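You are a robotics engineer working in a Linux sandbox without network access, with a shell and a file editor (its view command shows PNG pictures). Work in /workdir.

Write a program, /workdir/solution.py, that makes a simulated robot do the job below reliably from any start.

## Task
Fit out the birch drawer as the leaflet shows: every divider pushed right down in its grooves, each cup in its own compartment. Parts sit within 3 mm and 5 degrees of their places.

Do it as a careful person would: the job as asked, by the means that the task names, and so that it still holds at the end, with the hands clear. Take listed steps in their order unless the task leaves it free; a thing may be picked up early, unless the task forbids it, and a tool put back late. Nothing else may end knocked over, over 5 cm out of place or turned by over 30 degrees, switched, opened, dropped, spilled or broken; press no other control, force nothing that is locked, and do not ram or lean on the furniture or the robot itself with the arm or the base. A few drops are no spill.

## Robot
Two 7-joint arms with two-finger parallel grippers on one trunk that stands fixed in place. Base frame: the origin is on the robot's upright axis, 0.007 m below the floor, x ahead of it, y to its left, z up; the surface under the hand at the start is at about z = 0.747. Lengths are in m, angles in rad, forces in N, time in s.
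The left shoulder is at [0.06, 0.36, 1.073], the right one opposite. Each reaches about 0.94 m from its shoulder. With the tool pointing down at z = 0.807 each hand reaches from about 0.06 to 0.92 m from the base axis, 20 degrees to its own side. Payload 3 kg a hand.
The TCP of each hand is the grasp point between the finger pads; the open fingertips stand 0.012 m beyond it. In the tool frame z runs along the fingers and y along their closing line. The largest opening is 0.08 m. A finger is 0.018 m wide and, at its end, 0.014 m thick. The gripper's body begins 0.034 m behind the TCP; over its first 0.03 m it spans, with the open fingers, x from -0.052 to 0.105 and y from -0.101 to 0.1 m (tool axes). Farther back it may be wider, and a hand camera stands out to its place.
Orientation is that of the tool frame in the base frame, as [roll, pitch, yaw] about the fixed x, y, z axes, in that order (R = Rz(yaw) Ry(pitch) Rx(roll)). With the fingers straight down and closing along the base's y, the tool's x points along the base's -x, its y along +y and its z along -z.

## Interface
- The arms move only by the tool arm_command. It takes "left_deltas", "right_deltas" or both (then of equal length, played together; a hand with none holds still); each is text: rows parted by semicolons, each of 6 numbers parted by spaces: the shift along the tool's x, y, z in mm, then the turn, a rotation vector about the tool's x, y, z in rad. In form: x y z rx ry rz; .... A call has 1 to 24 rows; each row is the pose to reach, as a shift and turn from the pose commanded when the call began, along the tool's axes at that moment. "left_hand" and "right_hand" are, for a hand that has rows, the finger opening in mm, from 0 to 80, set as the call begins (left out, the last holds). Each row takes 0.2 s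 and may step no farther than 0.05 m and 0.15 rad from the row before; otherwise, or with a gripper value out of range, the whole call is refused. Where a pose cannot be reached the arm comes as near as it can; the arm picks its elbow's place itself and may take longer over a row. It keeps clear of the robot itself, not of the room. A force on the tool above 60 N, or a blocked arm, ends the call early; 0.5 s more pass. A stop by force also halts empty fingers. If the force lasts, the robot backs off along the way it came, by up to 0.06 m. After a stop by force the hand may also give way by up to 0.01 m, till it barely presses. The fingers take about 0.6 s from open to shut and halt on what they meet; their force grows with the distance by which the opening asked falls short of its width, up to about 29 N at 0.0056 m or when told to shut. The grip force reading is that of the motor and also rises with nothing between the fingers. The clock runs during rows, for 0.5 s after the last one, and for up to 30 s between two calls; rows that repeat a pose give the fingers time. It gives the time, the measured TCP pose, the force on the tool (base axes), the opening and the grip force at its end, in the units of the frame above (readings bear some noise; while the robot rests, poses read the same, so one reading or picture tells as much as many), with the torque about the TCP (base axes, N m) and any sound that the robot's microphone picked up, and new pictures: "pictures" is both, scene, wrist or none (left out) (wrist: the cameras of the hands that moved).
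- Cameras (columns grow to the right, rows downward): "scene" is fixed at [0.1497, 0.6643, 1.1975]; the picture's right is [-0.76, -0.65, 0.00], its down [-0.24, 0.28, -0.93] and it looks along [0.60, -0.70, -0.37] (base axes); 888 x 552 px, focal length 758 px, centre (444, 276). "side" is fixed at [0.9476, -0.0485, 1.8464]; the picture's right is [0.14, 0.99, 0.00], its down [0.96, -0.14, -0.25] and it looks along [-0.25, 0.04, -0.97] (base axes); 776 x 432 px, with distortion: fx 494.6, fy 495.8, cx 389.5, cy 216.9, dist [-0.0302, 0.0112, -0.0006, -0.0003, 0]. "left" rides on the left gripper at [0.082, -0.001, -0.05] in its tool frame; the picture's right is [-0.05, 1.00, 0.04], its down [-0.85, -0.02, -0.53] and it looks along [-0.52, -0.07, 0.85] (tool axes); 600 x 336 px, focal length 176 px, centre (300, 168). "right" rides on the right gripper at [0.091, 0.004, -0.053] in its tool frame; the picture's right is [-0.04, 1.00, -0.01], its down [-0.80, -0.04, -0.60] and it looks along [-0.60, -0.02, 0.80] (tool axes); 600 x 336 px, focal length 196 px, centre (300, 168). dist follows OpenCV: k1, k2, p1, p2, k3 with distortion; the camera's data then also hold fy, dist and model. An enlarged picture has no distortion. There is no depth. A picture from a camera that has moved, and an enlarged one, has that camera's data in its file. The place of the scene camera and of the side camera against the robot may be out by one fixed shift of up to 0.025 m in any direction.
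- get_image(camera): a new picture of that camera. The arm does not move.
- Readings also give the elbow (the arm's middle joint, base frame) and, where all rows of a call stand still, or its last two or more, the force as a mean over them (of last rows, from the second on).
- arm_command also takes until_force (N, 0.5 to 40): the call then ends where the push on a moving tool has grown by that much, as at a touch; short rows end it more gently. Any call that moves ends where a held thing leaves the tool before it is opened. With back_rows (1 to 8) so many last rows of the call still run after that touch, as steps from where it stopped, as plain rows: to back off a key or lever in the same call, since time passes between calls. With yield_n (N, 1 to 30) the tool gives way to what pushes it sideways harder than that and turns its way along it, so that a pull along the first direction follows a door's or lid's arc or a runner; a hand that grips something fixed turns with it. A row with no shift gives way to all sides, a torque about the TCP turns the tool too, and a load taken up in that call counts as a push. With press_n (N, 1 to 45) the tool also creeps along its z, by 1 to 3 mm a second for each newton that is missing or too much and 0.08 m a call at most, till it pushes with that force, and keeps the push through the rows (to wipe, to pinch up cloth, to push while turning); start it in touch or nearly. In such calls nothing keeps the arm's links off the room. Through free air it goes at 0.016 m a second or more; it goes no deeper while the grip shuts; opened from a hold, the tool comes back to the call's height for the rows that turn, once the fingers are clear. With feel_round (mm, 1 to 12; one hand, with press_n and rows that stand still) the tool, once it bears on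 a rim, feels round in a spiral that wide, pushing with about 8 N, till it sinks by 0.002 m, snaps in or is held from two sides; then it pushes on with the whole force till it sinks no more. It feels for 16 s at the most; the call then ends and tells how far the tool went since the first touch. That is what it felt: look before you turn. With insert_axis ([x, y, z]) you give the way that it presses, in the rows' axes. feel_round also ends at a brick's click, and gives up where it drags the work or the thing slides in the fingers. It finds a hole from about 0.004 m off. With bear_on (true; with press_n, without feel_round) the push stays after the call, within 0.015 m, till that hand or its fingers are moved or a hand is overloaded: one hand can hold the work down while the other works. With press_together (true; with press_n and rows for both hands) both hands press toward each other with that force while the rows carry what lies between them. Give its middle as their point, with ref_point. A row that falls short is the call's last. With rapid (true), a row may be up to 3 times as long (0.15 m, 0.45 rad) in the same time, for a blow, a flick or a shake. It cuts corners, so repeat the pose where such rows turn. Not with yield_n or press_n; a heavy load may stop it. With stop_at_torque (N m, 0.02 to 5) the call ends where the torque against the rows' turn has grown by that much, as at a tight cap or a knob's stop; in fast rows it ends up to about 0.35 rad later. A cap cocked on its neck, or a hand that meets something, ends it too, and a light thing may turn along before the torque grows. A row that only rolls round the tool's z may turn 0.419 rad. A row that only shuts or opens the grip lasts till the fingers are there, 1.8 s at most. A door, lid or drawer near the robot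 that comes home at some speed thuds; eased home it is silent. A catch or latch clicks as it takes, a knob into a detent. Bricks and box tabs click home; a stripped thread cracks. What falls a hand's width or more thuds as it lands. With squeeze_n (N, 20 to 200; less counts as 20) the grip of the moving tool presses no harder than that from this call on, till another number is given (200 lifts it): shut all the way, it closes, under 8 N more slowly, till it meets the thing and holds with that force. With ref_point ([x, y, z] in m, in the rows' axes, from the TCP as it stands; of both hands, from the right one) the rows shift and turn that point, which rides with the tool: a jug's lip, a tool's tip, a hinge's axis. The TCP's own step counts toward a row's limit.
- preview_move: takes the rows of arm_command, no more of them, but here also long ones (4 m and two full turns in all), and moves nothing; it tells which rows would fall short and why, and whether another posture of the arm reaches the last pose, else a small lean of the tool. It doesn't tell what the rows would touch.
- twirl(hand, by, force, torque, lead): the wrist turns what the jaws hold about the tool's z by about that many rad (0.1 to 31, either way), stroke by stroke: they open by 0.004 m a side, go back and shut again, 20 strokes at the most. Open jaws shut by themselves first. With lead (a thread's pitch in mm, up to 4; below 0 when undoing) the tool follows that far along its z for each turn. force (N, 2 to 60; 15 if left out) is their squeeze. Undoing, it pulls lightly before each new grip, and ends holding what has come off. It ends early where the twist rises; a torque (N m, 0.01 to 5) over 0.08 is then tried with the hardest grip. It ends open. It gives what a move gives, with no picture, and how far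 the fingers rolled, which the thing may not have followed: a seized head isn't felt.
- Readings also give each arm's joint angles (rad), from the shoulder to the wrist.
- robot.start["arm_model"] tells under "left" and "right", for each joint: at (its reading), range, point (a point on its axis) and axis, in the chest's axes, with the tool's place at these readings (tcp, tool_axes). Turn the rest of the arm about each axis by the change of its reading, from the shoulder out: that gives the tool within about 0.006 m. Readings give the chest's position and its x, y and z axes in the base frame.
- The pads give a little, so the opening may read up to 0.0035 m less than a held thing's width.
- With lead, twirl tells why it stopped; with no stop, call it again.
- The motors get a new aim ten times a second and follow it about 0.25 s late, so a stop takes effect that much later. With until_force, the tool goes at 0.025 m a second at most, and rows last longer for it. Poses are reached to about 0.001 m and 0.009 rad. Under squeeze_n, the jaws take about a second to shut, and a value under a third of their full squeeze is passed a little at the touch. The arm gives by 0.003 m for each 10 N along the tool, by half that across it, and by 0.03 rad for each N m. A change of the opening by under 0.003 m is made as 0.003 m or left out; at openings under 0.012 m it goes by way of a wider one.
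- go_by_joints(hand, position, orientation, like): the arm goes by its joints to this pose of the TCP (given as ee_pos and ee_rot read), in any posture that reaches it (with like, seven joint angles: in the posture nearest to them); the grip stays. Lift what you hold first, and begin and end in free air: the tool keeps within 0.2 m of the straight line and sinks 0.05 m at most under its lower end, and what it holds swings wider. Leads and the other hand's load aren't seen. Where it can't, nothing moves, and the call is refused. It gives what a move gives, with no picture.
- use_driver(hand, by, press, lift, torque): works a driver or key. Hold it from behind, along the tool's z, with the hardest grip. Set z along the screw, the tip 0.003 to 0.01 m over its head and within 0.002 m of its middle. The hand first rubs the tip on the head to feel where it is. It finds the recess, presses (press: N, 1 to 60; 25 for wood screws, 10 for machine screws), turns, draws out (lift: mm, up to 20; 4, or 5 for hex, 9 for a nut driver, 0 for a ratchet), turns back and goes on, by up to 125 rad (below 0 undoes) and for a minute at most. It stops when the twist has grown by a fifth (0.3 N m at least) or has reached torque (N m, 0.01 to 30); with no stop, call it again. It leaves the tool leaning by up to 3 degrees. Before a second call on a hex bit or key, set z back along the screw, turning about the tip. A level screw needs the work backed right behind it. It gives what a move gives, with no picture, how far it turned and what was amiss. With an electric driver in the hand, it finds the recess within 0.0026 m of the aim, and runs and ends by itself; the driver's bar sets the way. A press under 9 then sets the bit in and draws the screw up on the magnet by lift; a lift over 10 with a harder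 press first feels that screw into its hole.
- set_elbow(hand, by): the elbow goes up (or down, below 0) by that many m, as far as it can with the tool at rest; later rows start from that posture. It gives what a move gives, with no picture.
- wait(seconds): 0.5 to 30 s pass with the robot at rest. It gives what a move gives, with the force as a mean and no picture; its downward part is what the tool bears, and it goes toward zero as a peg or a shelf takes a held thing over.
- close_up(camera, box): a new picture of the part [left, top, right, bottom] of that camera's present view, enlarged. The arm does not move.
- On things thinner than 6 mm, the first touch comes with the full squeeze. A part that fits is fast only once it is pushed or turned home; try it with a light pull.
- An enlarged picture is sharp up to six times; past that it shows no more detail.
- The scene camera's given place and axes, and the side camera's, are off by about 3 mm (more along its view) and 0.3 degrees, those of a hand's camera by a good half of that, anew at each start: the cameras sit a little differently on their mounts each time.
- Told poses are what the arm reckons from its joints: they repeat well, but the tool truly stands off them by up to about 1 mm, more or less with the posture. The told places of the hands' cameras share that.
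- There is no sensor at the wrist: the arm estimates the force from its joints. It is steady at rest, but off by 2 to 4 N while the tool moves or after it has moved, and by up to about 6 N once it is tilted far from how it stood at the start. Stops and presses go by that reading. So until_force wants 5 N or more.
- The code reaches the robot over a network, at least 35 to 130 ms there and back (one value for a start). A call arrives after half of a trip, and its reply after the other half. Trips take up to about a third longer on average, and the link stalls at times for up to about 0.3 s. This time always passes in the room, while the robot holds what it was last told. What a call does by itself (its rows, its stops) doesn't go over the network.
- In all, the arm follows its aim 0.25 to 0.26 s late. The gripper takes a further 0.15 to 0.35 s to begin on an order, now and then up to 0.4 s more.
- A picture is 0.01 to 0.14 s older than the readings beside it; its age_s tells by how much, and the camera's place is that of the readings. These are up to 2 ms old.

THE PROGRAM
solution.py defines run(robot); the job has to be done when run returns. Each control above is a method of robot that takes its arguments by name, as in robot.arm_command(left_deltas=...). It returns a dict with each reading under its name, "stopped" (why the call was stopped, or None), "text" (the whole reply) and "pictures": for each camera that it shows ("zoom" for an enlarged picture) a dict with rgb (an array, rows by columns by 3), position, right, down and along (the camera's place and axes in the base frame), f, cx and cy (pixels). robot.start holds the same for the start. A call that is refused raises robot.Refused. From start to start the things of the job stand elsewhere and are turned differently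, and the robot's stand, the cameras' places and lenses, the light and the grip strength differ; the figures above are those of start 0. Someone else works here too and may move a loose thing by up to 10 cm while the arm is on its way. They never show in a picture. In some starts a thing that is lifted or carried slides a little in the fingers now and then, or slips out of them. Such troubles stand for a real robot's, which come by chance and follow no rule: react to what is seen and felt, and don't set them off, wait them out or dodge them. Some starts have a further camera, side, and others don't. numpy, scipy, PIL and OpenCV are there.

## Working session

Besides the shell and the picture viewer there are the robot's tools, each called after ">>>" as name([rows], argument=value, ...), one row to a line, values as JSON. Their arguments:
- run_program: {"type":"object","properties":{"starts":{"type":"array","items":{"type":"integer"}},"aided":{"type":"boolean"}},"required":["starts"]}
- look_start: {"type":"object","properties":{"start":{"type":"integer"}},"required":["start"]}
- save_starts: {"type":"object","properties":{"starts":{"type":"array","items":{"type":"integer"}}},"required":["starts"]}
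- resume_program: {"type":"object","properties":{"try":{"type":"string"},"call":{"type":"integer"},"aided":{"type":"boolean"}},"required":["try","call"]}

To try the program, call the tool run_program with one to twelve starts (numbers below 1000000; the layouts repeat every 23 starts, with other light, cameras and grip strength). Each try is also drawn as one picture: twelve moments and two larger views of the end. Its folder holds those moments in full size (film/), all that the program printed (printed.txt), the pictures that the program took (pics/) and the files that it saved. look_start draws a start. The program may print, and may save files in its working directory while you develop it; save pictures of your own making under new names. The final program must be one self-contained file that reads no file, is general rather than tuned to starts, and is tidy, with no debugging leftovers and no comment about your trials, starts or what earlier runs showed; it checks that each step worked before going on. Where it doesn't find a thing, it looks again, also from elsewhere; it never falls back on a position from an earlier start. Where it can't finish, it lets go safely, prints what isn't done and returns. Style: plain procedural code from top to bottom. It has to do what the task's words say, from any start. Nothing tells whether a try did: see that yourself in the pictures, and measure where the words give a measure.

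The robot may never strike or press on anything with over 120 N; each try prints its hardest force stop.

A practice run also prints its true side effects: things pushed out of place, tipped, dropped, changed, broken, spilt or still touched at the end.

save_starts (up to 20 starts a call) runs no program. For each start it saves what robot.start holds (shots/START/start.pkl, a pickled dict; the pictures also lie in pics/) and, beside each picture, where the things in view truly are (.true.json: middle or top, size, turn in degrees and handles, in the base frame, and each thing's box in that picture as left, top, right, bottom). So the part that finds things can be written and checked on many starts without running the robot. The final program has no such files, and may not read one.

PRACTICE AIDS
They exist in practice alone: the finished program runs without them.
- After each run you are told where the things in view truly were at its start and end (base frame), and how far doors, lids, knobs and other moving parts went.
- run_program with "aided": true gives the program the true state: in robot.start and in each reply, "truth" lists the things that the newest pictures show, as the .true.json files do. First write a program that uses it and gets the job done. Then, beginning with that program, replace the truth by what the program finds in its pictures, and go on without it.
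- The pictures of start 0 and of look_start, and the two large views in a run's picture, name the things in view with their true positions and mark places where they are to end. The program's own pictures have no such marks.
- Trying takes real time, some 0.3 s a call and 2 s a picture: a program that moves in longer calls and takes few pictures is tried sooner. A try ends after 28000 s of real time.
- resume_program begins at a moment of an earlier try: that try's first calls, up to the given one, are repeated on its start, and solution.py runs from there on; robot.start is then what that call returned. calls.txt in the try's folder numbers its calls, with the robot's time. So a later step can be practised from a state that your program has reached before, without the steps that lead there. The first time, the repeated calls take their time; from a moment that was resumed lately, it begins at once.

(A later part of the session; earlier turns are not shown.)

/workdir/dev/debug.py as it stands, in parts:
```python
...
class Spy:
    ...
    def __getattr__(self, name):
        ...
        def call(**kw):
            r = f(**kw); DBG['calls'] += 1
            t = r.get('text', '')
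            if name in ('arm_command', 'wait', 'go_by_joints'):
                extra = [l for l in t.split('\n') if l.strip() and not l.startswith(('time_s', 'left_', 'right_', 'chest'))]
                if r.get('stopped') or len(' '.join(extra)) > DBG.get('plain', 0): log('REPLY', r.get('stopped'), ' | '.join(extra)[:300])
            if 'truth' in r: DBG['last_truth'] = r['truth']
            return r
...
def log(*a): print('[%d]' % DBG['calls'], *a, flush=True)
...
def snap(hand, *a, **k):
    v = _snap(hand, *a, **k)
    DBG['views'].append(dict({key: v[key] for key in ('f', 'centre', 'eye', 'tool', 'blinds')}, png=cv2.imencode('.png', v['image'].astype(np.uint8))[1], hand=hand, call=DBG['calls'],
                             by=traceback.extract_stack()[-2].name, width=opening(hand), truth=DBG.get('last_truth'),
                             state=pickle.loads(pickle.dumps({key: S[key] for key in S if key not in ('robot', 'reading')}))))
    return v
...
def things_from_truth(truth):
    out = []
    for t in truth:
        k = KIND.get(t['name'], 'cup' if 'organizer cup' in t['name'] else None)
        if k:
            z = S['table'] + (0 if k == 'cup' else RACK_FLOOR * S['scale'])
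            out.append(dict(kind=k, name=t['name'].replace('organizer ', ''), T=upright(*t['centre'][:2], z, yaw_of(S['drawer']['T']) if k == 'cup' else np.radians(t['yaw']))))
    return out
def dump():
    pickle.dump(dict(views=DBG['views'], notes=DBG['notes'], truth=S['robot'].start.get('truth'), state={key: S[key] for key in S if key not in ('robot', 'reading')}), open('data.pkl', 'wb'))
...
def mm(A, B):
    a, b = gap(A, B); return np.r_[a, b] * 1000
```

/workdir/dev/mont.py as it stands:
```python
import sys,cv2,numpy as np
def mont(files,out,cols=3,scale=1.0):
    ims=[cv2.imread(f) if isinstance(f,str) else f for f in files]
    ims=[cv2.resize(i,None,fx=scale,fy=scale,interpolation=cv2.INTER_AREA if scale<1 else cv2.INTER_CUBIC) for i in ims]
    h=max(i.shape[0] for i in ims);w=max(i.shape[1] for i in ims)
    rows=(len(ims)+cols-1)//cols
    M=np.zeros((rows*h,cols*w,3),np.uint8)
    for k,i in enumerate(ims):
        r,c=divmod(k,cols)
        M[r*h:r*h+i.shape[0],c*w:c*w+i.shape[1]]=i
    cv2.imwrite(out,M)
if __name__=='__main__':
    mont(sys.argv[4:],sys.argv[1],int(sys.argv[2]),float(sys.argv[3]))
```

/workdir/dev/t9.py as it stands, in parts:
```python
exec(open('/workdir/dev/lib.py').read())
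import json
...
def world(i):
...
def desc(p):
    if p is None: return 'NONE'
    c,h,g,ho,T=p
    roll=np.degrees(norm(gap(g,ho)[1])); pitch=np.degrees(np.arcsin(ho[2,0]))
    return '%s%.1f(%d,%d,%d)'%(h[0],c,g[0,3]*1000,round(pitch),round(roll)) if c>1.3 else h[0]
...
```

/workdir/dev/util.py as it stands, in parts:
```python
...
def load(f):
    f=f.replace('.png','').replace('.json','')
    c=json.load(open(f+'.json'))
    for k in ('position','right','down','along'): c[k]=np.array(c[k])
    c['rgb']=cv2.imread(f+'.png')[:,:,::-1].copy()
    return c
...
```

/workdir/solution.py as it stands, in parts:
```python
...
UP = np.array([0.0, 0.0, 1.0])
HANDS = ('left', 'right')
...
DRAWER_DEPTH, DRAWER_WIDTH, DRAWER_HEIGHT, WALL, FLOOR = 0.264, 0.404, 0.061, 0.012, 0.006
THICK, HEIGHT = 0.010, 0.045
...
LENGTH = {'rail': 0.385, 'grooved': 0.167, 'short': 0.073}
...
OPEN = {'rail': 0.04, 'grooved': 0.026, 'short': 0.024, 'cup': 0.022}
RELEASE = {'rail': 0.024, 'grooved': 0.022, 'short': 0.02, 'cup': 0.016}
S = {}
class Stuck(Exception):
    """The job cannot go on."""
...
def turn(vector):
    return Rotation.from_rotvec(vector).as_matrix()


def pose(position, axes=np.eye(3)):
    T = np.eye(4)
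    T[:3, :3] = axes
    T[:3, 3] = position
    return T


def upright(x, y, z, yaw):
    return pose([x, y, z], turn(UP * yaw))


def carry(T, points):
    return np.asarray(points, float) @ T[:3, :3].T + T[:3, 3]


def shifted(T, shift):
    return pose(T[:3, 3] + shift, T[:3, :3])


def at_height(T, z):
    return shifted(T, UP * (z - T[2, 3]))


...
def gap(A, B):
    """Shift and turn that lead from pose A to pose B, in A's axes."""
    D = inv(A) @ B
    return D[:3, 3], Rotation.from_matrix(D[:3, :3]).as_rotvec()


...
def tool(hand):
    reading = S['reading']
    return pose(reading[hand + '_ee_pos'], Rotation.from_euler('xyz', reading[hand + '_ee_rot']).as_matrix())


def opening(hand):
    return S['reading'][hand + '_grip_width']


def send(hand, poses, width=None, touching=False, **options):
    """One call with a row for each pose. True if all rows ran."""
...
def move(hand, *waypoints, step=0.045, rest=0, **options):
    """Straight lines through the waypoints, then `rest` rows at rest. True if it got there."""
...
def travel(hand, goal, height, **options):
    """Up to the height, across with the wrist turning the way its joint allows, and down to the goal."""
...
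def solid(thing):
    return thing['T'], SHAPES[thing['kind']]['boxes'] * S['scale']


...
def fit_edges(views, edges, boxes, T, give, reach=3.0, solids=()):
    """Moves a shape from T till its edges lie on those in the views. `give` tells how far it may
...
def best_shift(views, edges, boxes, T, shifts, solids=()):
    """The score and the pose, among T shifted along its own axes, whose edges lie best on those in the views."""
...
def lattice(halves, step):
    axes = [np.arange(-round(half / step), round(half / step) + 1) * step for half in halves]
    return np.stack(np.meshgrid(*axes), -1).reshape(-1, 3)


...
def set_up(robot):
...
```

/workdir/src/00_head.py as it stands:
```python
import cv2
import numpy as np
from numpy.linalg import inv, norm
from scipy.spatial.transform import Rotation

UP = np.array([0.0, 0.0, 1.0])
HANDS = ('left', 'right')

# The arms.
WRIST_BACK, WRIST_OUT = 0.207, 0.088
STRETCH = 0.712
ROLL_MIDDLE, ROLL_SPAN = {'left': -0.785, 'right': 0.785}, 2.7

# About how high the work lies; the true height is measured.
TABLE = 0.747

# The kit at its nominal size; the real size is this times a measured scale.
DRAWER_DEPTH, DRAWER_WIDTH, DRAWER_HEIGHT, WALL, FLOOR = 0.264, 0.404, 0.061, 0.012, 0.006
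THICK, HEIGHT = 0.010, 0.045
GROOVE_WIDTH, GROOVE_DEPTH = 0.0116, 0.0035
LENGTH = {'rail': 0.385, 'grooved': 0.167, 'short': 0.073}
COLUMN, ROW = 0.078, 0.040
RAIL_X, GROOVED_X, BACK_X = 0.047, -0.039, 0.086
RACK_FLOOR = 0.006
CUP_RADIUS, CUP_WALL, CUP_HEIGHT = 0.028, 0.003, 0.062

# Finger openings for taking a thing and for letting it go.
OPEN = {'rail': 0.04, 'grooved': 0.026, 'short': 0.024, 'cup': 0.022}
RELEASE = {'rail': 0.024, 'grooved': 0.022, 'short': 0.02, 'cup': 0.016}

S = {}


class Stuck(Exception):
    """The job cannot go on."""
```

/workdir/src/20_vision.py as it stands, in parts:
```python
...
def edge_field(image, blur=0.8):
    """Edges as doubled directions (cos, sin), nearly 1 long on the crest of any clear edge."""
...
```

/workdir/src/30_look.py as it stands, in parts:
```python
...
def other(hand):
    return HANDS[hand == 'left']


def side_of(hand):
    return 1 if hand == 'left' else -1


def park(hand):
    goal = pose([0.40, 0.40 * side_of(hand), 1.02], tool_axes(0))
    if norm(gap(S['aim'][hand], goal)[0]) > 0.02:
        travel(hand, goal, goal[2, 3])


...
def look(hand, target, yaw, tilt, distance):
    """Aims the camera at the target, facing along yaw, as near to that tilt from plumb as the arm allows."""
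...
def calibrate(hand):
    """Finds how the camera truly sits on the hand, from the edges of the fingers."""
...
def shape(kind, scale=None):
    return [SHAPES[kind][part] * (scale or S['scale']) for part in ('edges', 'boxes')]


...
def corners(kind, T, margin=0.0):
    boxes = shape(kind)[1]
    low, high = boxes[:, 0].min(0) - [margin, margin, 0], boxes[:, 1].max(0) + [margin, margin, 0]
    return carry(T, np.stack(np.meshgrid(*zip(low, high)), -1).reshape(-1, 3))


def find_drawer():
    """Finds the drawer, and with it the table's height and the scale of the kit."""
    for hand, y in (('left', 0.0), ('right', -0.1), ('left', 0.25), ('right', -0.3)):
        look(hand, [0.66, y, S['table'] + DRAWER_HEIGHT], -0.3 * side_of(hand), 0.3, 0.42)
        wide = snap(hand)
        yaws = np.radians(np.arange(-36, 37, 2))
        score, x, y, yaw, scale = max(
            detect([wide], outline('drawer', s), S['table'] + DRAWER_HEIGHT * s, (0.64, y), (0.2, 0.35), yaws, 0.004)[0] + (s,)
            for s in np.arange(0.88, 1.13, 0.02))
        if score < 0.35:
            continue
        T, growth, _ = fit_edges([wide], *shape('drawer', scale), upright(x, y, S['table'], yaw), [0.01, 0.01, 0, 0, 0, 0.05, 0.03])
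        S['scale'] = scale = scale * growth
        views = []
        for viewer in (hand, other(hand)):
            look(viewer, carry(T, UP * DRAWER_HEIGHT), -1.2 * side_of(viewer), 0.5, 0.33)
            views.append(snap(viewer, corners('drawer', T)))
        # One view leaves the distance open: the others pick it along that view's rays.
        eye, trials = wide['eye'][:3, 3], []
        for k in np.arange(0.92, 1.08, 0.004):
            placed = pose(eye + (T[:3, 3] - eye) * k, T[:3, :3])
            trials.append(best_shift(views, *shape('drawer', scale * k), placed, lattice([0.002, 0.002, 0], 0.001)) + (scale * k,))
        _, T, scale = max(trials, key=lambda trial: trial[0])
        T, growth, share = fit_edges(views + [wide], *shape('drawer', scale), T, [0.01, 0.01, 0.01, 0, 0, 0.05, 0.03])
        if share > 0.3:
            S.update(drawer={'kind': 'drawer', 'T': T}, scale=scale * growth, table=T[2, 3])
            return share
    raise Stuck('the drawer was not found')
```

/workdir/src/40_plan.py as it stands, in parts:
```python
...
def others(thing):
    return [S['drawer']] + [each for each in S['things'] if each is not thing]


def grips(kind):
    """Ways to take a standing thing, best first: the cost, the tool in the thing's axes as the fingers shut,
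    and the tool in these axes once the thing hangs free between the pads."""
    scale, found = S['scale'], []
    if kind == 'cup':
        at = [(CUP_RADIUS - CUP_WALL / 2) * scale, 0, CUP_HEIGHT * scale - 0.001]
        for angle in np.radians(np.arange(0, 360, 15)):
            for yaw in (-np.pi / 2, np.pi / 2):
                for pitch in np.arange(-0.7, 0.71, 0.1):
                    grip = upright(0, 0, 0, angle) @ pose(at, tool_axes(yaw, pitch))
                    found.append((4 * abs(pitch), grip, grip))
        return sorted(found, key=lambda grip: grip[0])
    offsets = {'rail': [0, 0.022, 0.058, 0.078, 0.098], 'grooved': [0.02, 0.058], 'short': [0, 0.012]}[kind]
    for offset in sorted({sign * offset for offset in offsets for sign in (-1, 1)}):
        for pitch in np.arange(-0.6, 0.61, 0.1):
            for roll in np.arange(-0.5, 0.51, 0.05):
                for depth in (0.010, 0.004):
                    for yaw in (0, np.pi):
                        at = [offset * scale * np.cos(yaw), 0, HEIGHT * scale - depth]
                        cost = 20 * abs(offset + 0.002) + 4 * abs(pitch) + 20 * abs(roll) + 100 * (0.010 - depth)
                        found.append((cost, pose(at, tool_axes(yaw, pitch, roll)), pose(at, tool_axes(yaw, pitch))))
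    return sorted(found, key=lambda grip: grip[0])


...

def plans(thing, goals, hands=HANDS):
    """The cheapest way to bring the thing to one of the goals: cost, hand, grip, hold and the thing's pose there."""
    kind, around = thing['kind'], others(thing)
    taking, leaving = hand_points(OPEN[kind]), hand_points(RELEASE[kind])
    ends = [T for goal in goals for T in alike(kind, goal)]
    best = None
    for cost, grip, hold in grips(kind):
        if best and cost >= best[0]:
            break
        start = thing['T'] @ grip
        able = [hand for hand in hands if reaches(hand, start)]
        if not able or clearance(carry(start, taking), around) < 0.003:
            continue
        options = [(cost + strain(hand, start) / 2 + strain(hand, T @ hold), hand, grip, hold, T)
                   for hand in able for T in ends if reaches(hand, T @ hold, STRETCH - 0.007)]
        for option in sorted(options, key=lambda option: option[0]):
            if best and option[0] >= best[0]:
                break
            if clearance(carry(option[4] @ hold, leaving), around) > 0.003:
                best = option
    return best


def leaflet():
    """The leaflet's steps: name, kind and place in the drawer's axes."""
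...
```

```bash
cd /workdir && for i in 0 2 8; do grep -v "^ *$" runs/008_start$i/printed.txt | cut -c1-230 | grep -v "REPLY None" ; done; grep "REPLY None" runs/008_start0/printed.txt | cut -c1-200| sed -n '1,2p;7,10p'; python3 dev/mont.py dev/b2.png 3 0.6 $(for i in 0 2 8; do echo runs/008_start$i/s0.png runs/008_start$i/s1.png runs/008_start$i/s4.png; done)
```

```text
[2] calib left 1.0 [ 0.09  0.41 -3.66 -0.16 -1.68 -3.18]
[4] calib right 1.0 [-0.52 -2.28  2.55  1.17 -0.7  -4.33]
[12] drawer 0.8806262230919765 [681.97  13.22 749.35] 371.9103547699052
[12] [{'name': 'birch drawer', 'centre': [0.682, 0.014, 0.775], 'size': [0.374, 0.244, 0.056], 'yaw': -88.0, 'tilt': 0, 'foot_top_z': [0.747, 0.803]}]
[12] right -0.165 -0.12499999999999967 -0.30000000000000004 (np.float64(0.7131641016619127), np.float64(1.5253056064805262))
[16] at [ 0.81 -0.33 -0.1  -2.31 -2.45 -0.1 ] [-0.3, -0.6, 1.7]
[18] shut 0.009 [ 0.74 -0.26 -0.3   2.11  5.23 -3.05] [-1.7, 0.2, 0.0] [0.22, -0.22, -0.01] 29.5
[20] lift 0.004 0.009 [ 0.46 -0.   -0.46  3.98  9.57 -0.73] [0.2, -0.5, -1.0] [0.1, 0.04, -0.18]
[21] lift 0.01 0.009 [ 0.27 -0.33 -0.46 -2.31  4.49 -1.01] [0.3, -0.5, -0.9] [0.01, 0.18, -0.2]
[22] lift 0.02 0.009 [ 0.06  0.17 -0.36 -0.31  4.49 -1.01] [-0.3, -0.6, -2.1] [0.07, 0.15, -0.11]
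[23] lift 0.04 0.009 [ 0.07  0.   -0.02 -0.31  4.49 -1.01] [-0.7, -0.1, -2.5] [-0.06, 0.19, -0.21]
[24] lift 0.09 0.009 [-0.32  0.07  0.09 -0.73  4.74  0.89] [-0.3, -0.7, -1.1] [0.22, -0.01, -0.17]
[25] [{'name': 'long drawer rail', 'centre': [0.851, 0.004, 0.864], 'size': [0.356, 0.009, 0.042], 'yaw': 94.0, 'tilt': 8, 'foot_top_z': [0.842, 0.886]}]
[29] [{'name': 'long drawer rail', 'centre': [0.729, 0.003, 0.874], 'size': [0.356, 0.009, 0.042], 'yaw': 94.0, 'tilt': 1, 'foot_top_z': [0.852, 0.895]}] 0.009 [-1.0, 0.2, -1.2] [0.12, 0.0, 0.03]
[31] [{'name': 'long drawer rail', 'centre': [0.729, 0.003, 0.873], 'size': [0.356, 0.009, 0.042], 'yaw': 94.0, 'tilt': 1, 'foot_top_z': [0.852, 0.895]}] 0.009 [-1.0, 0.1, -1.2] [0.13, 0.02, 0.03]
[33] [{'name': 'long drawer rail', 'centre': [0.729, 0.003, 0.873], 'size': [0.356, 0.009, 0.042], 'yaw': 94.0, 'tilt': 1, 'foot_top_z': [0.852, 0.895]}] 0.009 [-1.0, 0.1, -1.2] [0.12, 0.02, 0.05]
[2] calib left 0.9655172413793104 [-1.08 -1.33 -2.16 -0.74 -1.39  0.8 ]
[4] calib right 0.9894736842105263 [ 0.8  -1.29 -0.46 -0.41  2.39  0.1 ]
[12] drawer 0.9190225203641591 [629.33 -35.26 744.67] 404.37017847712804
[12] [{'name': 'birch drawer', 'centre': [0.63, -0.035, 0.775], 'size': [0.405, 0.264, 0.061], 'yaw': -91.0, 'tilt': 0, 'foot_top_z': [0.744, 0.805]}]
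[12] right -0.098 -0.24999999999999978 -0.30000000000000004 (np.float64(0.713141836250734), np.float64(1.3707461708438382))
[16] at [ 0.13 -0.09  0.55  1.75 -0.19 -2.25] [-2.3, -0.6, 0.4]
[18] shut 0.0097 [ 0.04  0.03  0.22 -0.24  1.74 -2.77] [-2.4, -0.7, 0.9] [-0.05, -0.29, 0.04] 50.1
[20] lift 0.004 0.0101 [-0.24 -0.03 -0.    1.76  1.74 -2.77] [-1.1, -0.7, -1.0] [-0.09, -0.15, 0.03]
[21] lift 0.01 0.0101 [ 0.12  0.32  0.12 -0.24  3.67 -3.29] [-1.0, 0.8, -0.8] [-0.14, -0.03, 0.04]
[22] lift 0.02 0.0101 [ 0.12 -0.17 -0.18  1.76  1.74 -2.77] [-0.9, -1.2, -1.6] [0.07, -0.18, -0.07]
[23] lift 0.04 0.0101 [ 0.42 -0.08  0.13 -0.24  1.74 -2.77] [-0.9, -0.9, -0.8] [0.06, -0.08, -0.04]
[24] lift 0.09 0.0101 [-0.05  0.06 -0.08 -0.24  1.74 -2.77] [-1.5, -0.9, -1.8] [0.14, -0.21, -0.03]
[25] [{'name': 'long drawer rail', 'centre': [0.876, 0.005, 0.864], 'size': [0.386, 0.01, 0.045], 'yaw': 88.0, 'tilt': 14, 'foot_top_z': [0.84, 0.888]}]
[29] [{'name': 'long drawer rail', 'centre': [0.754, 0.005, 0.874], 'size': [0.386, 0.01, 0.045], 'yaw': 88.0, 'tilt': 0, 'foot_top_z': [0.85, 0.897]}] 0.0101 [-0.5, -1.0, -0.9] [0.16, -0.05, -0.02]
[31] [{'name': 'long drawer rail', 'centre': [0.754, 0.005, 0.873], 'size': [0.386, 0.01, 0.045], 'yaw': 88.0, 'tilt': 0, 'foot_top_z': [0.85, 0.897]}] 0.0101 [-0.5, -0.9, -1.1] [0.17, -0.03, -0.02]
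[33] [{'name': 'long drawer rail', 'centre': [0.754, 0.005, 0.873], 'size': [0.386, 0.01, 0.045], 'yaw': 88.0, 'tilt': 0, 'foot_top_z': [0.851, 0.896]}] 0.0101 [-0.5, -1.0, -1.0] [0.18, -0.03, -0.02]
[2] calib left 0.9896907216494846 [-1.07 -1.33 -3.27 -0.2  -1.75  0.25]
[4] calib right 0.9770114942528736 [-0.89 -1.61  1.    0.12  2.16  0.99]
[12] drawer 0.9404216315307058 [665.16  -3.35 743.11] 428.986051133861
[12] [{'name': 'birch drawer', 'centre': [0.666, -0.002, 0.774], 'size': [0.431, 0.281, 0.065], 'yaw': -98.0, 'tilt': 0, 'foot_top_z': [0.741, 0.806]}]
[12] right -0.165 4.440892098500626e-16 0.2999999999999998 (np.float64(0.7098387261296625), np.float64(-1.8727299699795412))
[17] at [-0.31 -0.13  0.18 -0.13  0.    1.73] [0.2, -0.2, 1.3]
[19] shut 0.0104 [-0.19 -0.14  0.11  1.06  0.    1.73] [0.3, 0.1, 1.4] [-0.22, 0.2, 0.17] 50.7
[21] lift 0.004 0.0104 [-0.2  -0.26  0.42  1.06 -7.    1.74] [-1.1, -0.1, -2.3] [-0.42, 0.08, -0.04]
[22] lift 0.01 0.0107 [ 0.29 -0.02  0.05  1.06 -7.    1.74] [-1.2, 0.0, -3.0] [-0.36, -0.07, -0.15]
[23] lift 0.02 0.0107 [-0.09 -0.38  0.35  1.06 -5.    1.73] [-0.6, 0.5, -3.4] [-0.32, 0.15, -0.07]
[24] lift 0.04 0.0107 [-0.05 -0.56 -0.27 -0.12 -5.    1.73] [-0.8, -0.1, -2.1] [-0.49, 0.05, -0.11]
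[25] lift 0.09 0.0107 [-0.23 -0.75  0.2   1.06 -7.    1.74] [-0.3, -1.1, -3.2] [-0.2, 0.18, 0.05]
[26] [{'name': 'long drawer rail', 'centre': [0.887, -0.007, 0.86], 'size': [0.41, 0.011, 0.048], 'yaw': 79.0, 'tilt': 1, 'foot_top_z': [0.834, 0.886]}]
[30] [{'name': 'long drawer rail', 'centre': [0.767, -0.006, 0.87], 'size': [0.41, 0.011, 0.048], 'yaw': 79.0, 'tilt': 1, 'foot_top_z': [0.844, 0.896]}] 0.0107 [0.1, -1.8, -1.8] [-0.23, 0.16, 0.0]
[32] [{'name': 'long drawer rail', 'centre': [0.767, -0.006, 0.869], 'size': [0.41, 0.011, 0.048], 'yaw': 79.0, 'tilt': 1, 'foot_top_z': [0.842, 0.896]}] 0.0107 [0.2, -1.7, -1.8] [-0.22, 0.18, 0.0]
[34] [{'name': 'long drawer rail', 'centre': [0.767, -0.007, 0.868], 'size': [0.41, 0.011, 0.048], 'yaw': 79.0, 'tilt': 1, 'foot_top_z': [0.84, 0.896]}] 0.0107 [0.2, -1.7, -1.7] [-0.23, 0.19, -0.01]
[1] REPLY None left joints allow a turn about the tool's z of: [3.665, -1.92]
[3] REPLY None right joints allow a turn about the tool's z of: [1.92, -3.665]
[11] REPLY None right joints allow a turn about the tool's z of: [2.967, -3.316]
[13] REPLY None right joints allow a turn about the tool's z of: [3.665, -2.269]
[15] REPLY None right joints allow a turn about the tool's z of: [3.665, -2.269]
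[16] REPLY None right joints allow a turn about the tool's z of: [3.665, -2.269]
```

```bash
cd /workdir && python3 - <<'E'
p='src/30_look.py'; s=open(p).read()
a=s.index("        views = []\n        for viewer"); b=s.index("        # One view leaves")
s=s[:a]+"""        look(hand, carry(T, [-0.02, 0, DRAWER_HEIGHT]), -0.3 * side_of(hand), 0.3, 0.18)
        views = [snap(hand)]
"""+s[b:]
s=s.replace("the others pick it along that view's rays","a nearer one picks it along that view's rays")
s=s.replace("np.arange(0.92, 1.08, 0.004)","np.arange(0.92, 1.08, 0.003)")
open(p,'w').write(s)
p='src/40_plan.py'; s=open(p).read()
s=s.replace("[0, 0.022, 0.058, 0.078, 0.098]","[0, 0.022, 0.058, 0.078, 0.098, 0.136, 0.158, 0.178]")
s=s.replace("def plans(thing, goals, hands=HANDS):","def plans(thing, goals, limit):")
s=s.replace("for hand in hands if reaches","for hand in HANDS if reaches")
s=s.replace("        if best and cost >= best[0]:\n","        if cost >= limit:\n").replace("            if best and option[0] >= best[0]:\n","            if option[0] >= limit:\n").replace("                best = option\n","                best, limit = option, option[0]\n")
s=s.replace("20 * abs(offset + 0.002) + 4 * abs(pitch) + 20 * abs(roll)","50 * abs(offset + 0.002) + 4 * abs(pitch) + 15 * abs(roll)")
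open(p,'w').write(s)
p='dev/debug.py'; s=open(p).read()
s=s.replace("'right_', 'chest')","'right_', 'chest', 'left joints', 'right joints')")
open(p,'w').write(s)
E
cat > src/50_work.py <<'E'


# ---------------------------------------------------------------- handling

def carrying_height():
    return S['table'] + 0.15


def force(hand):
    return np.array(S['reading'][hand + '_force'])


def holds(hand, thing):
    return 0.001 < opening(hand) < 0.016


def relocate(views, thing, play):
    """Fits a standing thing anew, within `play` of where it was. Gives the share of its edges found."""
    solids = [solid(each) for each in others(thing) if each is not thing]
    spin = 0 if thing['kind'] == 'cup' else 0.05
    T = best_shift(views, *shape(thing['kind']), thing['T'], lattice([play, play, 0], play / 12), solids)[1]
    T, _, share = fit_edges(views, *shape(thing['kind']), T, [play, play, 0, 0, 0, spin, 0], solids=solids)
    log('   relocate', thing['kind'], mm(thing['T'], T), '%.2f' % share)
    if share > 0.3:
        thing['T'] = T
    return share


def take(hand, thing, grip, hold):
    kind = thing['kind']
    park(other(hand))
    travel(hand, shifted(thing['T'] @ grip, UP * 0.08), carrying_height(), width=OPEN[kind], rest=2)
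    if relocate([snap(hand, corners(kind, thing['T'], 0.01))], thing, 0.006) < 0.3:
        raise Stuck('lost')
    goal = thing['T'] @ grip
    if not move(hand, shifted(goal, UP * 0.04), goal, until_force=8):
        raise Stuck('met')
    send(hand, [goal] * 4, width=0, touching=True)
    log('   shut', opening(hand), force(hand), S['reading'][hand + '_grip_force'])
    if not holds(hand, thing):
        raise Stuck('missed')
    thing['held'] = inv(hold)
    move(hand, shifted(goal, UP * 0.025), until_force=25)


def set_down(hand, thing, place):
    goal = place @ inv(thing['held'])
    travel(hand, shifted(goal, UP * 0.02), carrying_height())
    move(hand, shifted(goal, UP * 0.003), until_force=6)
    move(hand, shifted(goal, -UP * 0.001), step=0.001, until_force=6, touching=True)
    log('   down', force(hand), mm(goal, tool(hand)))
    thing['T'] = place
    let_go(hand, thing)


def let_go(hand, thing):
    send(hand, [S['aim'][hand]] * 4, width=RELEASE[thing['kind']], touching=True)
    del thing['held']
    move(hand, shifted(S['aim'][hand], UP * 0.08), step=0.02, rest=2)


def tipped(place, half, lead, trail):
    """A board's pose with its lower corners at +half and -half shifted by lead and trail from their seats."""
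    lead, trail = np.array(lead), np.array(trail)
    return place @ pose((lead + trail) / 2, turn(np.cross([0.5 / half, 0, 0], lead - trail)))


def seats(kind, place):
    """For the ends at +x and -x of a board: the middle of the groove's floor, and the groove's height."""
    scale, found = S['scale'], []
    for end in (1, -1):
        point = carry(S['drawer']['T'] @ place, [end * LENGTH[kind] / 2 * scale, 0, 0])
        seat = (point, (DRAWER_HEIGHT - FLOOR) * scale)
        for host in S['things']:
            if 'place' in host and host['kind'] in ('rail', 'grooved'):
                local = carry(inv(S['drawer']['T'] @ host['place']), point)
                if abs(local[1]) < THICK / 2 and abs(local[0]) < LENGTH[host['kind']] / 2 * scale:
                    seat = (carry(host['T'], local), HEIGHT * scale)
        found.append(seat)
    return found


def measure_held(views, thing, give):
    solids = [solid(each) for each in others(thing)]
    T, _, share = fit_edges(views, *shape(thing['kind']), views[-1]['tool'] @ thing['held'], give, reach=5.0, solids=solids)
    log('   held', mm(views[-1]['tool'] @ thing['held'], T), '%.2f' % share)
    thing['T'], thing['held'] = T, inv(views[-1]['tool']) @ T
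    return share


def measure_drawer(views):
    drawer = S['drawer']
    before = drawer['T']
    T, _, share = fit_edges(views, *shape('drawer'), before, [0.003, 0.003, 0.002, 0.003, 0.003, 0.01, 0], reach=6.0,
                            solids=[solid(each) for each in S['things']])
    log('   drawer', mm(before, T), '%.2f' % share)
    drawer['T'] = T
    for thing in S['things']:
        if 'place' in thing:
            thing['T'] = T @ inv(before) @ thing['T']
    for thing in S['things']:
        if 'place' in thing and thing['kind'] in ('rail', 'grooved'):
            thing['T'], _, found = fit_edges(views, *shape(thing['kind']), T @ thing['place'], [0.0005, 0.0005, 0, 0, 0, 0.003, 0],
                                             solids=[solid(each) for each in others(thing)])
    return share


def fit_divider(hand, thing, goal):
    kind, scale = thing['kind'], S['scale']
    place = inv(S['drawer']['T']) @ goal
    half = LENGTH[kind] / 2 * scale
    travel(hand, shifted(goal, UP * ((DRAWER_HEIGHT - FLOOR) * scale + 0.01)) @ inv(thing['held']), carrying_height(), rest=4)
    if not holds(hand, thing):
        raise Stuck('slipped')
    thing['T'] = tool(hand) @ thing['held']
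    views = [snap(hand), snap(hand, corners('short', at_height(thing['T'], goal[2, 3] + 0.04)), 1.8)]
    measure_held(views, thing, [0.002, 0.0003, 0.001, 0.002, 0.01, 0.004, 0])
    measure_drawer(views)
    (front, front_height), (back, back_height) = seats(kind, place)
    goal = upright(*(front + back) / 2, np.arctan2(*(front - back)[1::-1]))
    log('   seat', mm(S['drawer']['T'] @ place, goal), 'span %.1f' % ((norm(front - back) - 2 * half) * 1000))
    if back_height > front_height:
        half = -half
    high, low = max(front_height, back_height), min(front_height, back_height)

    def at(along, lead, trail):
        return tipped(goal, half, [along * np.sign(half), 0, lead], [along * np.sign(half), 0, max(lead, trail)]) @ inv(thing['held'])

    def ends(tag):
        log('   ' + tag, (carry(inv(goal) @ tool(hand) @ thing['held'], [[half, 0, 0], [-half, 0, 0]]) - [[half, 0, high], [-half, 0, low]]).ravel() * 1000, force(hand))

    move(hand, at(-0.001, high + 0.002, low + 0.008), rest=1)
    ends('A')
    move(hand, at(-0.001, high - 0.003, low + 0.003), step=0.002, touching=True)
    ends('B')
    move(hand, at(0.001, high - 0.003, low + 0.003), at(0.001, low - 0.005, low - 0.005), step=0.002, touching=True)
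    ends('D')
    if force(hand)[2] > 12:
        raise Stuck('bears')
    measure_held([snap(hand)], thing, [0.001, 0.0002, 0.001, 0.002, 0.03, 0.002, 0])
    ends('D2')
    move(hand, at(0, low - 0.008, 0), at(0, -0.001, -0.001), step=0.005, until_force=10, touching=True)
    ends('E')
    log('   depth %.1f' % ((inv(goal) @ tool(hand) @ thing['held'])[2, 3] * 1000))
    thing['T'], thing['place'] = goal, place
    let_go(hand, thing)


def fit_cup(hand, thing, goal):
    scale = S['scale']
    place = inv(S['drawer']['T']) @ goal
    travel(hand, shifted(goal, UP * ((DRAWER_HEIGHT - FLOOR) * scale + 0.01)) @ inv(thing['held']), carrying_height(), rest=4)
    if not holds(hand, thing):
        raise Stuck('slipped')
    thing['T'] = tool(hand) @ thing['held']
    views = [snap(hand)]
    measure_held(views, thing, [0.002, 0.002, 0.001, 0.02, 0.02, 0, 0])
    measure_drawer(views)
    goal = S['drawer']['T'] @ place
    move(hand, shifted(goal, UP * 0.06) @ inv(thing['held']), shifted(goal, -UP * 0.001) @ inv(thing['held']), step=0.005, until_force=8, touching=True)
    log('   cup', mm(goal, tool(hand) @ thing['held']), force(hand))
    thing['T'], thing['place'] = goal, place
    let_go(hand, thing)


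def rest_places(thing):
    """Free places on the table, in front of the drawer, where a thing can be stood and taken afresh."""
    drawer = S['drawer']['T']
    ahead = -DRAWER_DEPTH / 2 * S['scale'] - 0.07
    middle = carry(inv(drawer), [0.45, 0, 0])[1]
    return [drawer @ upright(ahead, middle + y, 0, np.pi / 2) for y in (0,)]


def bring(name, kind, place):
    for _ in range(3):
        loose = [thing for thing in S['things'] if thing['kind'] == kind and 'place' not in thing and (kind != 'cup' or thing['name'] == name)]
        thing = min(loose, key=lambda thing: thing['T'][0, 3])
        plan = plans(thing, [S['drawer']['T'] @ place], 3.5)
        direct = plan is not None
        plan = plan or plans(thing, rest_places(thing), 30)
        if plan is None:
            raise Stuck('no way to take the ' + name)
        cost, hand, grip, hold, goal = plan
        log(name, 'direct' if direct else 'relay', hand, 'cost %.1f' % cost, grip[:3, 3] * 1000, 'pitch %.2f roll %.2f' % (np.arcsin(hold[2, 0]), norm(gap(grip, hold)[1])))
        take(hand, thing, grip, hold)
        if not direct:
            set_down(hand, thing, goal)
            continue
        (fit_cup if kind == 'cup' else fit_divider)(hand, thing, goal)
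        snap(hand)
        return
E
cat > dev/probe3.py <<'E'

def run(robot):
    set_up(Spy(robot))
    try:
        for h in HANDS:
            log('calib', h, calibrate(h), mm(S['camera'][h]['told'], S['camera'][h]['mount']))
        log('drawer', find_drawer(), S['drawer']['T'][:3, 3] * 1000, S['scale'] * 404)
        log([t for t in robot.start['truth'] if t['name'] == 'birch drawer'])
        S['things'] = things_from_truth(robot.start['truth'])
        for step in leaflet():
            bring(*step)
    except Stuck as e:
        log('STUCK', e)
    finally:
        dump()
        print(' ' * 2500)
E
cat src/*.py dev/debug.py dev/probe3.py > solution.py
```

```text
(no output)
```

>>> run_program(starts=[0], aided=true)

```text
start 0: the program ran to its end; ended at 22 s after 9 calls; force stops 0; side effects: none; picture: runs/009_start0/film.png
truly, at the start (base frame, m): birch drawer middle [0.682, 0.014, 0.775], turned -88.0 degrees; long drawer rail middle [0.849, 0.003, 0.773], turned 94.0 degrees; grooved divider middle [0.729, 0.385, 0.773], turned -169.0 degrees; grooved divider middle [0.737, 0.344, 0.773], turned -169.0 degrees; grooved divider middle [0.745, 0.303, 0.773], turned -169.0 degrees; grooved divider middle [0.753, 0.262, 0.773], turned -169.0 degrees; short divider middle [0.554, -0.254, 0.773], turned -101.0 degrees; short divider middle [0.592, -0.261, 0.773], turned -101.0 degrees; short divider middle [0.63, -0.269, 0.773], turned -101.0 degrees; short divider middle [0.668, -0.276, 0.773], turned -101.0 degrees; short divider middle [0.707, -0.284, 0.773], turned -101.0 degrees; short divider middle [0.745, -0.291, 0.773], turned -101.0 degrees; short divider middle [0.783, -0.298, 0.773], turned -101.0 degrees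; white organizer cup middle [0.654, -0.386, 0.776], turned -106.0 degrees; blue organizer cup middle [0.944, -0.441, 0.776], turned -52.0 degrees; red organizer cup middle [0.798, -0.437, 0.776], turned -105.0 degrees
truly, at the end (base frame, m): birch drawer middle [0.682, 0.014, 0.775], turned -88.0 degrees; long drawer rail middle [0.849, 0.003, 0.773], turned 94.0 degrees; grooved divider middle [0.729, 0.385, 0.773], turned -169.0 degrees; grooved divider middle [0.737, 0.344, 0.773], turned -169.0 degrees; grooved divider middle [0.745, 0.303, 0.773], turned -169.0 degrees; grooved divider middle [0.753, 0.262, 0.773], turned -169.0 degrees; short divider middle [0.554, -0.254, 0.773], turned -101.0 degrees; short divider middle [0.592, -0.261, 0.773], turned -101.0 degrees; short divider middle [0.63, -0.269, 0.773], turned -101.0 degrees; short divider middle [0.668, -0.276, 0.773], turned -101.0 degrees; short divider middle [0.707, -0.284, 0.773], turned -101.0 degrees; short divider middle [0.745, -0.291, 0.773], turned -101.0 degrees; short divider middle [0.783, -0.298, 0.773], turned -101.0 degrees; white organizer cup middle [0.654, -0.386, 0.776], turned -106.0 degrees; blue organizer cup middle [0.944, -0.441, 0.776], turned -52.0 degrees; red organizer cup middle [0.798, -0.437, 0.776], turned -105.0 degrees
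```

```bash
cd /workdir && grep -v "^ *$" runs/009_start0/printed.txt | cut -c1-200
```

```text
[2] calib left 1.0 [ 0.09  0.41 -3.66 -0.16 -1.68 -3.18]
[4] calib right 1.0 [-0.52 -2.28  2.55  1.17 -0.7  -4.33]
[9] drawer 0.875609756097561 [683.12  12.63 747.27] 374.2103148205759
[9] [{'name': 'birch drawer', 'centre': [0.682, 0.014, 0.775], 'size': [0.374, 0.244, 0.056], 'yaw': -88.0, 'tilt': 0, 'foot_top_z': [0.747, 0.803]}]
[9] STUCK no way to take the rail
```

```bash
cd /workdir && sed -i "s/OPEN = {'rail': 0.04,/OPEN = {'rail': 0.028,/" src/00_head.py && cat > dev/t11.py <<'E'
__name__='x'
exec(open('/workdir/dev/t9.py').read())
for i in range(12):
    world(i); line=str(i); t0=time.time()
    for name,kind,P in leaflet():
        goal=S['drawer']['T']@P
        c=[t for t in S['things'] if t['kind']==kind and 'place' not in t and (kind!='cup' or t['name']==name)]
        c=min(c,key=lambda t:t['T'][0,3])
        p=plans(c,[goal],3.5); line+=' '
        if p is None:
            p=plans(c,rest_places(c),30); line+=desc(p)+'>'
            if p: c['T']=p[4]; p=plans(c,[goal],3.5)
        line+=desc(p); c['T']=goal; c['place']=P
    print(line,'%.0fs'%(time.time()-t0))
E
python3 dev/t11.py;  cat src/*.py dev/debug.py dev/probe3.py > solution.py
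```

```text
0 l10.6(164,-6,0)>l l l l l l r2.4(11,-6,0) r1.3(0,-6,0) r1.4(0,0,0) r r r r>l r3.1(-12,34,0)>l r 10s
1 NONE>NONE l l l l1.4(21,0,0) r3.4(12,23,0) r r r r r r r2.7(-20,-29,0) r r 7s
2 l11.8(98,-6,20)>l l l l l r r r r r r r r r r 5s
3 l8.8(94,-6,9)>r l l l l r1.6(0,-11,0) r r r r r r r1.5(-6,-11,0) r r 6s
4 r1.7(0,0,3) l l1.5(20,-6,0) l3.0(20,-17,0) l1.5(20,0,0)>r r r r r r r r r r r 4s
5 r5.7(0,-17,11)>r l l l1.7(18,0,0) l2.5(18,-11,0) r2.4(11,-6,0) r r r r r r r>l r r 11s
6 l6.8(78,-23,0)>l l l l l l r r r r r r r1.6(-6,-17,0) r r1.7(-6,-17,0) 5s
7 r11.7(-151,17,6)>l l l l l r2.4(11,-6,0) r r r r r r r1.5(-6,-11,0) l r2.0(-12,-23,0)>l 8s
8 r10.1(-168,-11,3)>r l l l l l1.4(0,-11,0) r1.5(0,-6,0) r r r r r r2.5(-7,-29,0)>l r1.3(0,-17,0) r 5s
9 l12.3(163,-11,9)>r l l l l r1.8(0,-11,0) r r r r r r r1.6(-7,-17,0) r r3.3(-7,-40,0)>r 6s
10 l11.0(159,-11,6)>r l l l l l l r r r r r r1.9(-6,-17,0) r r 5s
11 NONE>NONE l l l l l l2.6(-12,-11,3) r1.6(12,-6,0) r>l r1.8(12,-6,0) r r r>l r2.8(0,-29,0) r1.3(0,-17,0) 8s
```

>>> run_program(starts=[0], aided=true)

```text
start 0: the program ran to its end; ended at 165 s after 88 calls; force stops 0; side effects: org rail is still touched; picture: runs/010_start0/film.png
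truly, at the start (base frame, m): birch drawer middle [0.682, 0.014, 0.775], turned -88.0 degrees; long drawer rail middle [0.849, 0.003, 0.773], turned 94.0 degrees; grooved divider middle [0.729, 0.385, 0.773], turned -169.0 degrees; grooved divider middle [0.737, 0.344, 0.773], turned -169.0 degrees; grooved divider middle [0.745, 0.303, 0.773], turned -169.0 degrees; grooved divider middle [0.753, 0.262, 0.773], turned -169.0 degrees; short divider middle [0.554, -0.254, 0.773], turned -101.0 degrees; short divider middle [0.592, -0.261, 0.773], turned -101.0 degrees; short divider middle [0.63, -0.269, 0.773], turned -101.0 degrees; short divider middle [0.668, -0.276, 0.773], turned -101.0 degrees; short divider middle [0.707, -0.284, 0.773], turned -101.0 degrees; short divider middle [0.745, -0.291, 0.773], turned -101.0 degrees; short divider middle [0.783, -0.298, 0.773], turned -101.0 degrees; white organizer cup middle [0.654, -0.386, 0.776], turned -106.0 degrees; blue organizer cup middle [0.944, -0.441, 0.776], turned -52.0 degrees; red organizer cup middle [0.798, -0.437, 0.776], turned -105.0 degrees
truly, at the end (base frame, m): birch drawer middle [0.683, 0.017, 0.775], turned -88.0 degrees; long drawer rail middle [0.731, 0.019, 0.799], turned 90.0 degrees; grooved divider middle [0.649, 0.122, 0.757], turned -170.0 degrees; grooved divider middle [0.646, 0.052, 0.773], turned -178.0 degrees; grooved divider middle [0.647, -0.02, 0.773], turned -178.0 degrees; grooved divider middle [0.753, 0.262, 0.773], turned -169.0 degrees; short divider middle [0.554, -0.254, 0.773], turned -101.0 degrees; short divider middle [0.592, -0.261, 0.773], turned -101.0 degrees; short divider middle [0.63, -0.269, 0.773], turned -101.0 degrees; short divider middle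 [0.668, -0.276, 0.773], turned -101.0 degrees; short divider middle [0.707, -0.284, 0.773], turned -101.0 degrees; short divider middle [0.745, -0.291, 0.773], turned -101.0 degrees; short divider middle [0.783, -0.298, 0.773], turned -101.0 degrees; white organizer cup middle [0.654, -0.386, 0.776], turned -106.0 degrees; blue organizer cup middle [0.944, -0.441, 0.776], turned -52.0 degrees; red organizer cup middle [0.798, -0.437, 0.776], turned -105.0 degrees
```

```bash
cd /workdir; grep -v "^ *$" runs/010_start0/printed.txt | cut -c1-200 | sed 's/  */ /g' | tail -n +5
```

```text
[9] rail relay right cost 11.5 [-125.8 0. 37.62] pitch -0.10 roll 0.20
[12] relocate rail [-0.45 -0.01 -0. 0. -0. 6.63] 0.83
[14] shut 0.0088 [ 0.7 -0.5 0.1] 29.0
[18] down [-0.7 0.2 1.4] [ 0.35 0.2 0.35 -0.61 -1. -0.12]
[20] rail direct left cost 0.4 [-0. 0. 31.62] pitch -0.00 roll 0.00
[23] relocate rail [-1.04 0.78 -0. -0. 0. -0.22] 0.97
[25] shut 0.0092 [-1.1 0.3 0.4] 29.6
[29] held [-0.73 -0.05 -1.2 0.67 11.2 -0.39] 0.86
[29] drawer [-0.73 0.28 -0.35 -1.66 2.28 -0.84] 0.91
[29] seat [-0. -0. 0. -2.28 -1.67 0. ] span -0.0
[30] A [-0.28 -0.25 2.36 -0.23 0.12 8.13] [-0.2 0.4 -1. ]
[31] B [-0.97 -0.2 -2.54 -0.93 0.18 3.23] [ 0.6 -0.3 -0.2]
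[32] D [ 0.05 0.48 -3.58 0.05 0.13 -3.15] [ 1.4 -2.5 0.8]
[33] held [ 0.09 -0.01 0.02 0.06 -1.62 -0.02] 0.93
[33] D2 [ 0.13 0.47 -3.26 0.13 0.13 -3.41] [ 1.4 -2.5 0.8]
[34] REPLY stopped in row 8 (left hand): the force on the tool changed by as much as was asked; the commanded pose now lies on the row's line, as far along as the tool got stopped in row 8 (left hand)
[34] E [ -1.07 0.52 -27.16 -1.07 0.17 -27.31] [ 0. -1.1 1.3]
[34] depth 23.6
[37] grooved divider direct left cost 1.0 [18.5 0. 31.62] pitch -0.00 roll 0.00
[39] relocate grooved [-1.26 0.76 -0. 0. -0. -7. ] 0.79
[41] shut 0.0092 [-0.2 1.4 0.7] 28.5
[45] held [-4.51 -0.12 -3.27 -0.07 52.53 -0.1 ] 0.65
[45] drawer [ 0.44 1.88 0.09 -0.94 -5.46 -0.08] 0.83
[45] seat [-0.46 -0.37 -0. -2.61 -3.18 4.75] span 0.9
[46] A [-0.94 1.23 2.91 -0.91 3.7 14.1 ] [-0.4 -2.7 3.1]
[47] B [-0.55 0.68 -1.88 -0.54 2.2 7.91] [-1.2 -2.5 4. ]
[48] D [ 0.58 0.64 -13.1 0.59 2.16 -2.99] [-1.9 -3.5 3.9]
[49] held [-1.96 -0.08 -0.97 -0.32 60.21 1.08] 0.50
[49] D2 [ -1.55 0.68 -18.7 -1.21 2. 0.7 ] [-1.9 -3.5 3.9]
[50] REPLY stopped in row 7 (left hand): the force on the tool changed by as much as was asked; the commanded pose now lies on the row's line, as far along as the tool got stopped in row 7 (left hand)
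[50] E [ -1.61 -0.45 -30.98 -1.58 -0.46 -18.68] [-1.4 0.6 1.3]
[50] depth 21.4
[53] grooved divider direct left cost 1.0 [18.5 0. 31.62] pitch -0.00 roll 0.00
[55] relocate grooved [-0.89 0.55 -0. 0. -0. -7.92] 0.82
[57] shut 0.0092 [-0.3 0.7 1.5] 29.0
[61] held [-1.2 -0.04 -0.65 0.21 8.51 -0.67] 0.85
[61] drawer [0.48 1.51 0.06 0.97 1.14 0.78] 0.83
[61] seat [-0.65 -0.3 0. -1.64 -2.04 3.88] span 1.3
[62] A [-1.13 -0.05 2.24 -1.13 0.34 11.42] [-1.2 -0.3 -1.3]
[63] B [-1.14 -0.25 -3.36 -1.14 0.14 5.82] [-0.5 0.3 -1. ]
[64] D [ 0.37 -0.01 -14.56 0.37 0.38 -5.38] [-0.3 0.3 0.4]
[65] held [ 0.05 -0.02 -0.05 -0.16 7.81 -0.06] 0.85
[65] D2 [ 0.42 -0.03 -15.21 0.42 0.37 -4.83] [-0.3 0.3 0.4]
[66] E [ -0.37 0.32 -51.61 -0.37 0.4 -41.23] [-0.1 0.5 1.3]
[66] depth -0.2
[69] grooved divider direct left cost 1.1 [18.5 0. 31.62] pitch -0.00 roll 0.00
[71] relocate grooved [-0.6 0.5 -0. 0. 0. -7.29] 0.86
[73] shut 0.0092 [-0.5 0.9 -0.3] 29.0
[77] held [-1.37 -0.04 -0.6 -0.25 10.33 -1.01] 0.85
[77] drawer [ 0.23 -0.7 0.06 2.33 -0.38 0.6 ] 0.84
[77] seat [-0.61 -0.57 0. 0.68 -2.42 7.37] span 1.2
[78] A [-1.38 0.31 1.22 -1.37 -0.01 10.52] [ 0.3 0.8 -0.9]
[79] B [-1.51 0.21 -3.26 -1.51 -0.1 5.73] [1. 0.6 0.7]
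[80] D [ 0.75 0.02 -14.19 0.75 -0.3 -4.59] [2.8 1.8 1.3]
[81] held [-0.19 0. -0.07 0.59 0.66 0.06] 0.91
[81] D2 [ 0.56 0.02 -14.31 0.56 -0.3 -4.6 ] [2.8 1.8 1.3]
[82] E [ -0.58 -0.11 -51.87 -0.58 -0.13 -42.01] [0.8 1.2 2.8]
[82] depth -0.7
[85] grooved divider direct left cost 1.1 [18.5 0. 31.62] pitch -0.00 roll 0.00
[87] relocate grooved [-0.24 0.06 -0. 0. -0. -7.44] 0.82
[88] REPLY stopped in row 2 (left hand): the force on the tool changed by as much as was asked; the commanded pose now lies on the row's line, as far along as the tool got stopped in row 2 (left hand)
[88] STUCK met
```

View /workdir/runs/010_start0/film.png

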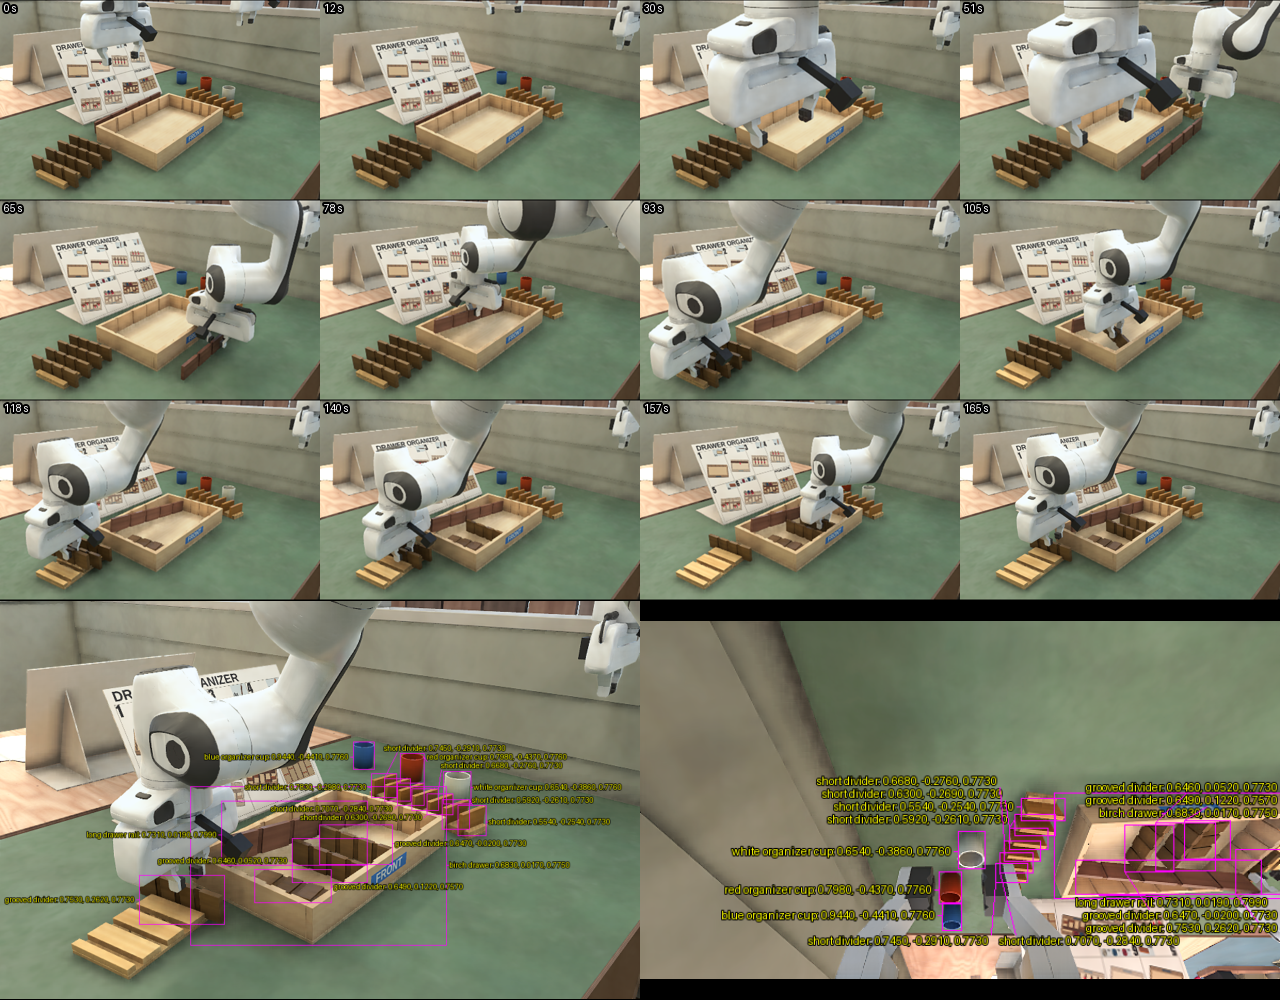

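```bash
cd /workdir && cat >> dev/lib.py <<'E'
def log(*a): print(*a)
def mm(A,B):
    a,b=gap(A,B); return np.r_[a,b]*1000
def loadrun(name):
    d=pickle.load(open(glob.glob(f'/workdir/runs/{name}/data.pkl')[0],'rb'))
    return d
def V(v,state=True):
    v=dict(v); im=cv2.imdecode(v['png'],1).astype(np.float32)
    v.update(image=im,smooth=cv2.GaussianBlur(im,(0,0),0.6),field=edge_field(im))
    if state: S.update(pickle.loads(pickle.dumps(v['state'])))
    return v
def bgr(v): return cv2.imdecode(v['png'],1)[:,:,::-1].copy()
def at_call(d,*calls): return [v for c in calls for v in d['views'] if v['call']==c]
E
cat > dev/show.py <<'E'
exec(open('/workdir/dev/lib.py').read())
d=loadrun(sys.argv[1]); ims=[]
for v in at_call(d,*map(int,sys.argv[3:])):
    im=bgr(v); cv2.putText(im,str(v['call']),(4,16),0,0.6,(0,255,255),2); ims.append(im)
mont(ims,'/workdir/dev/'+sys.argv[2],3 if len(ims)>4 else 2)
E
python3 dev/show.py 010_start0 b3.png 28 29 33 37 44 45 49 60 61
```

```text
(no output)
```

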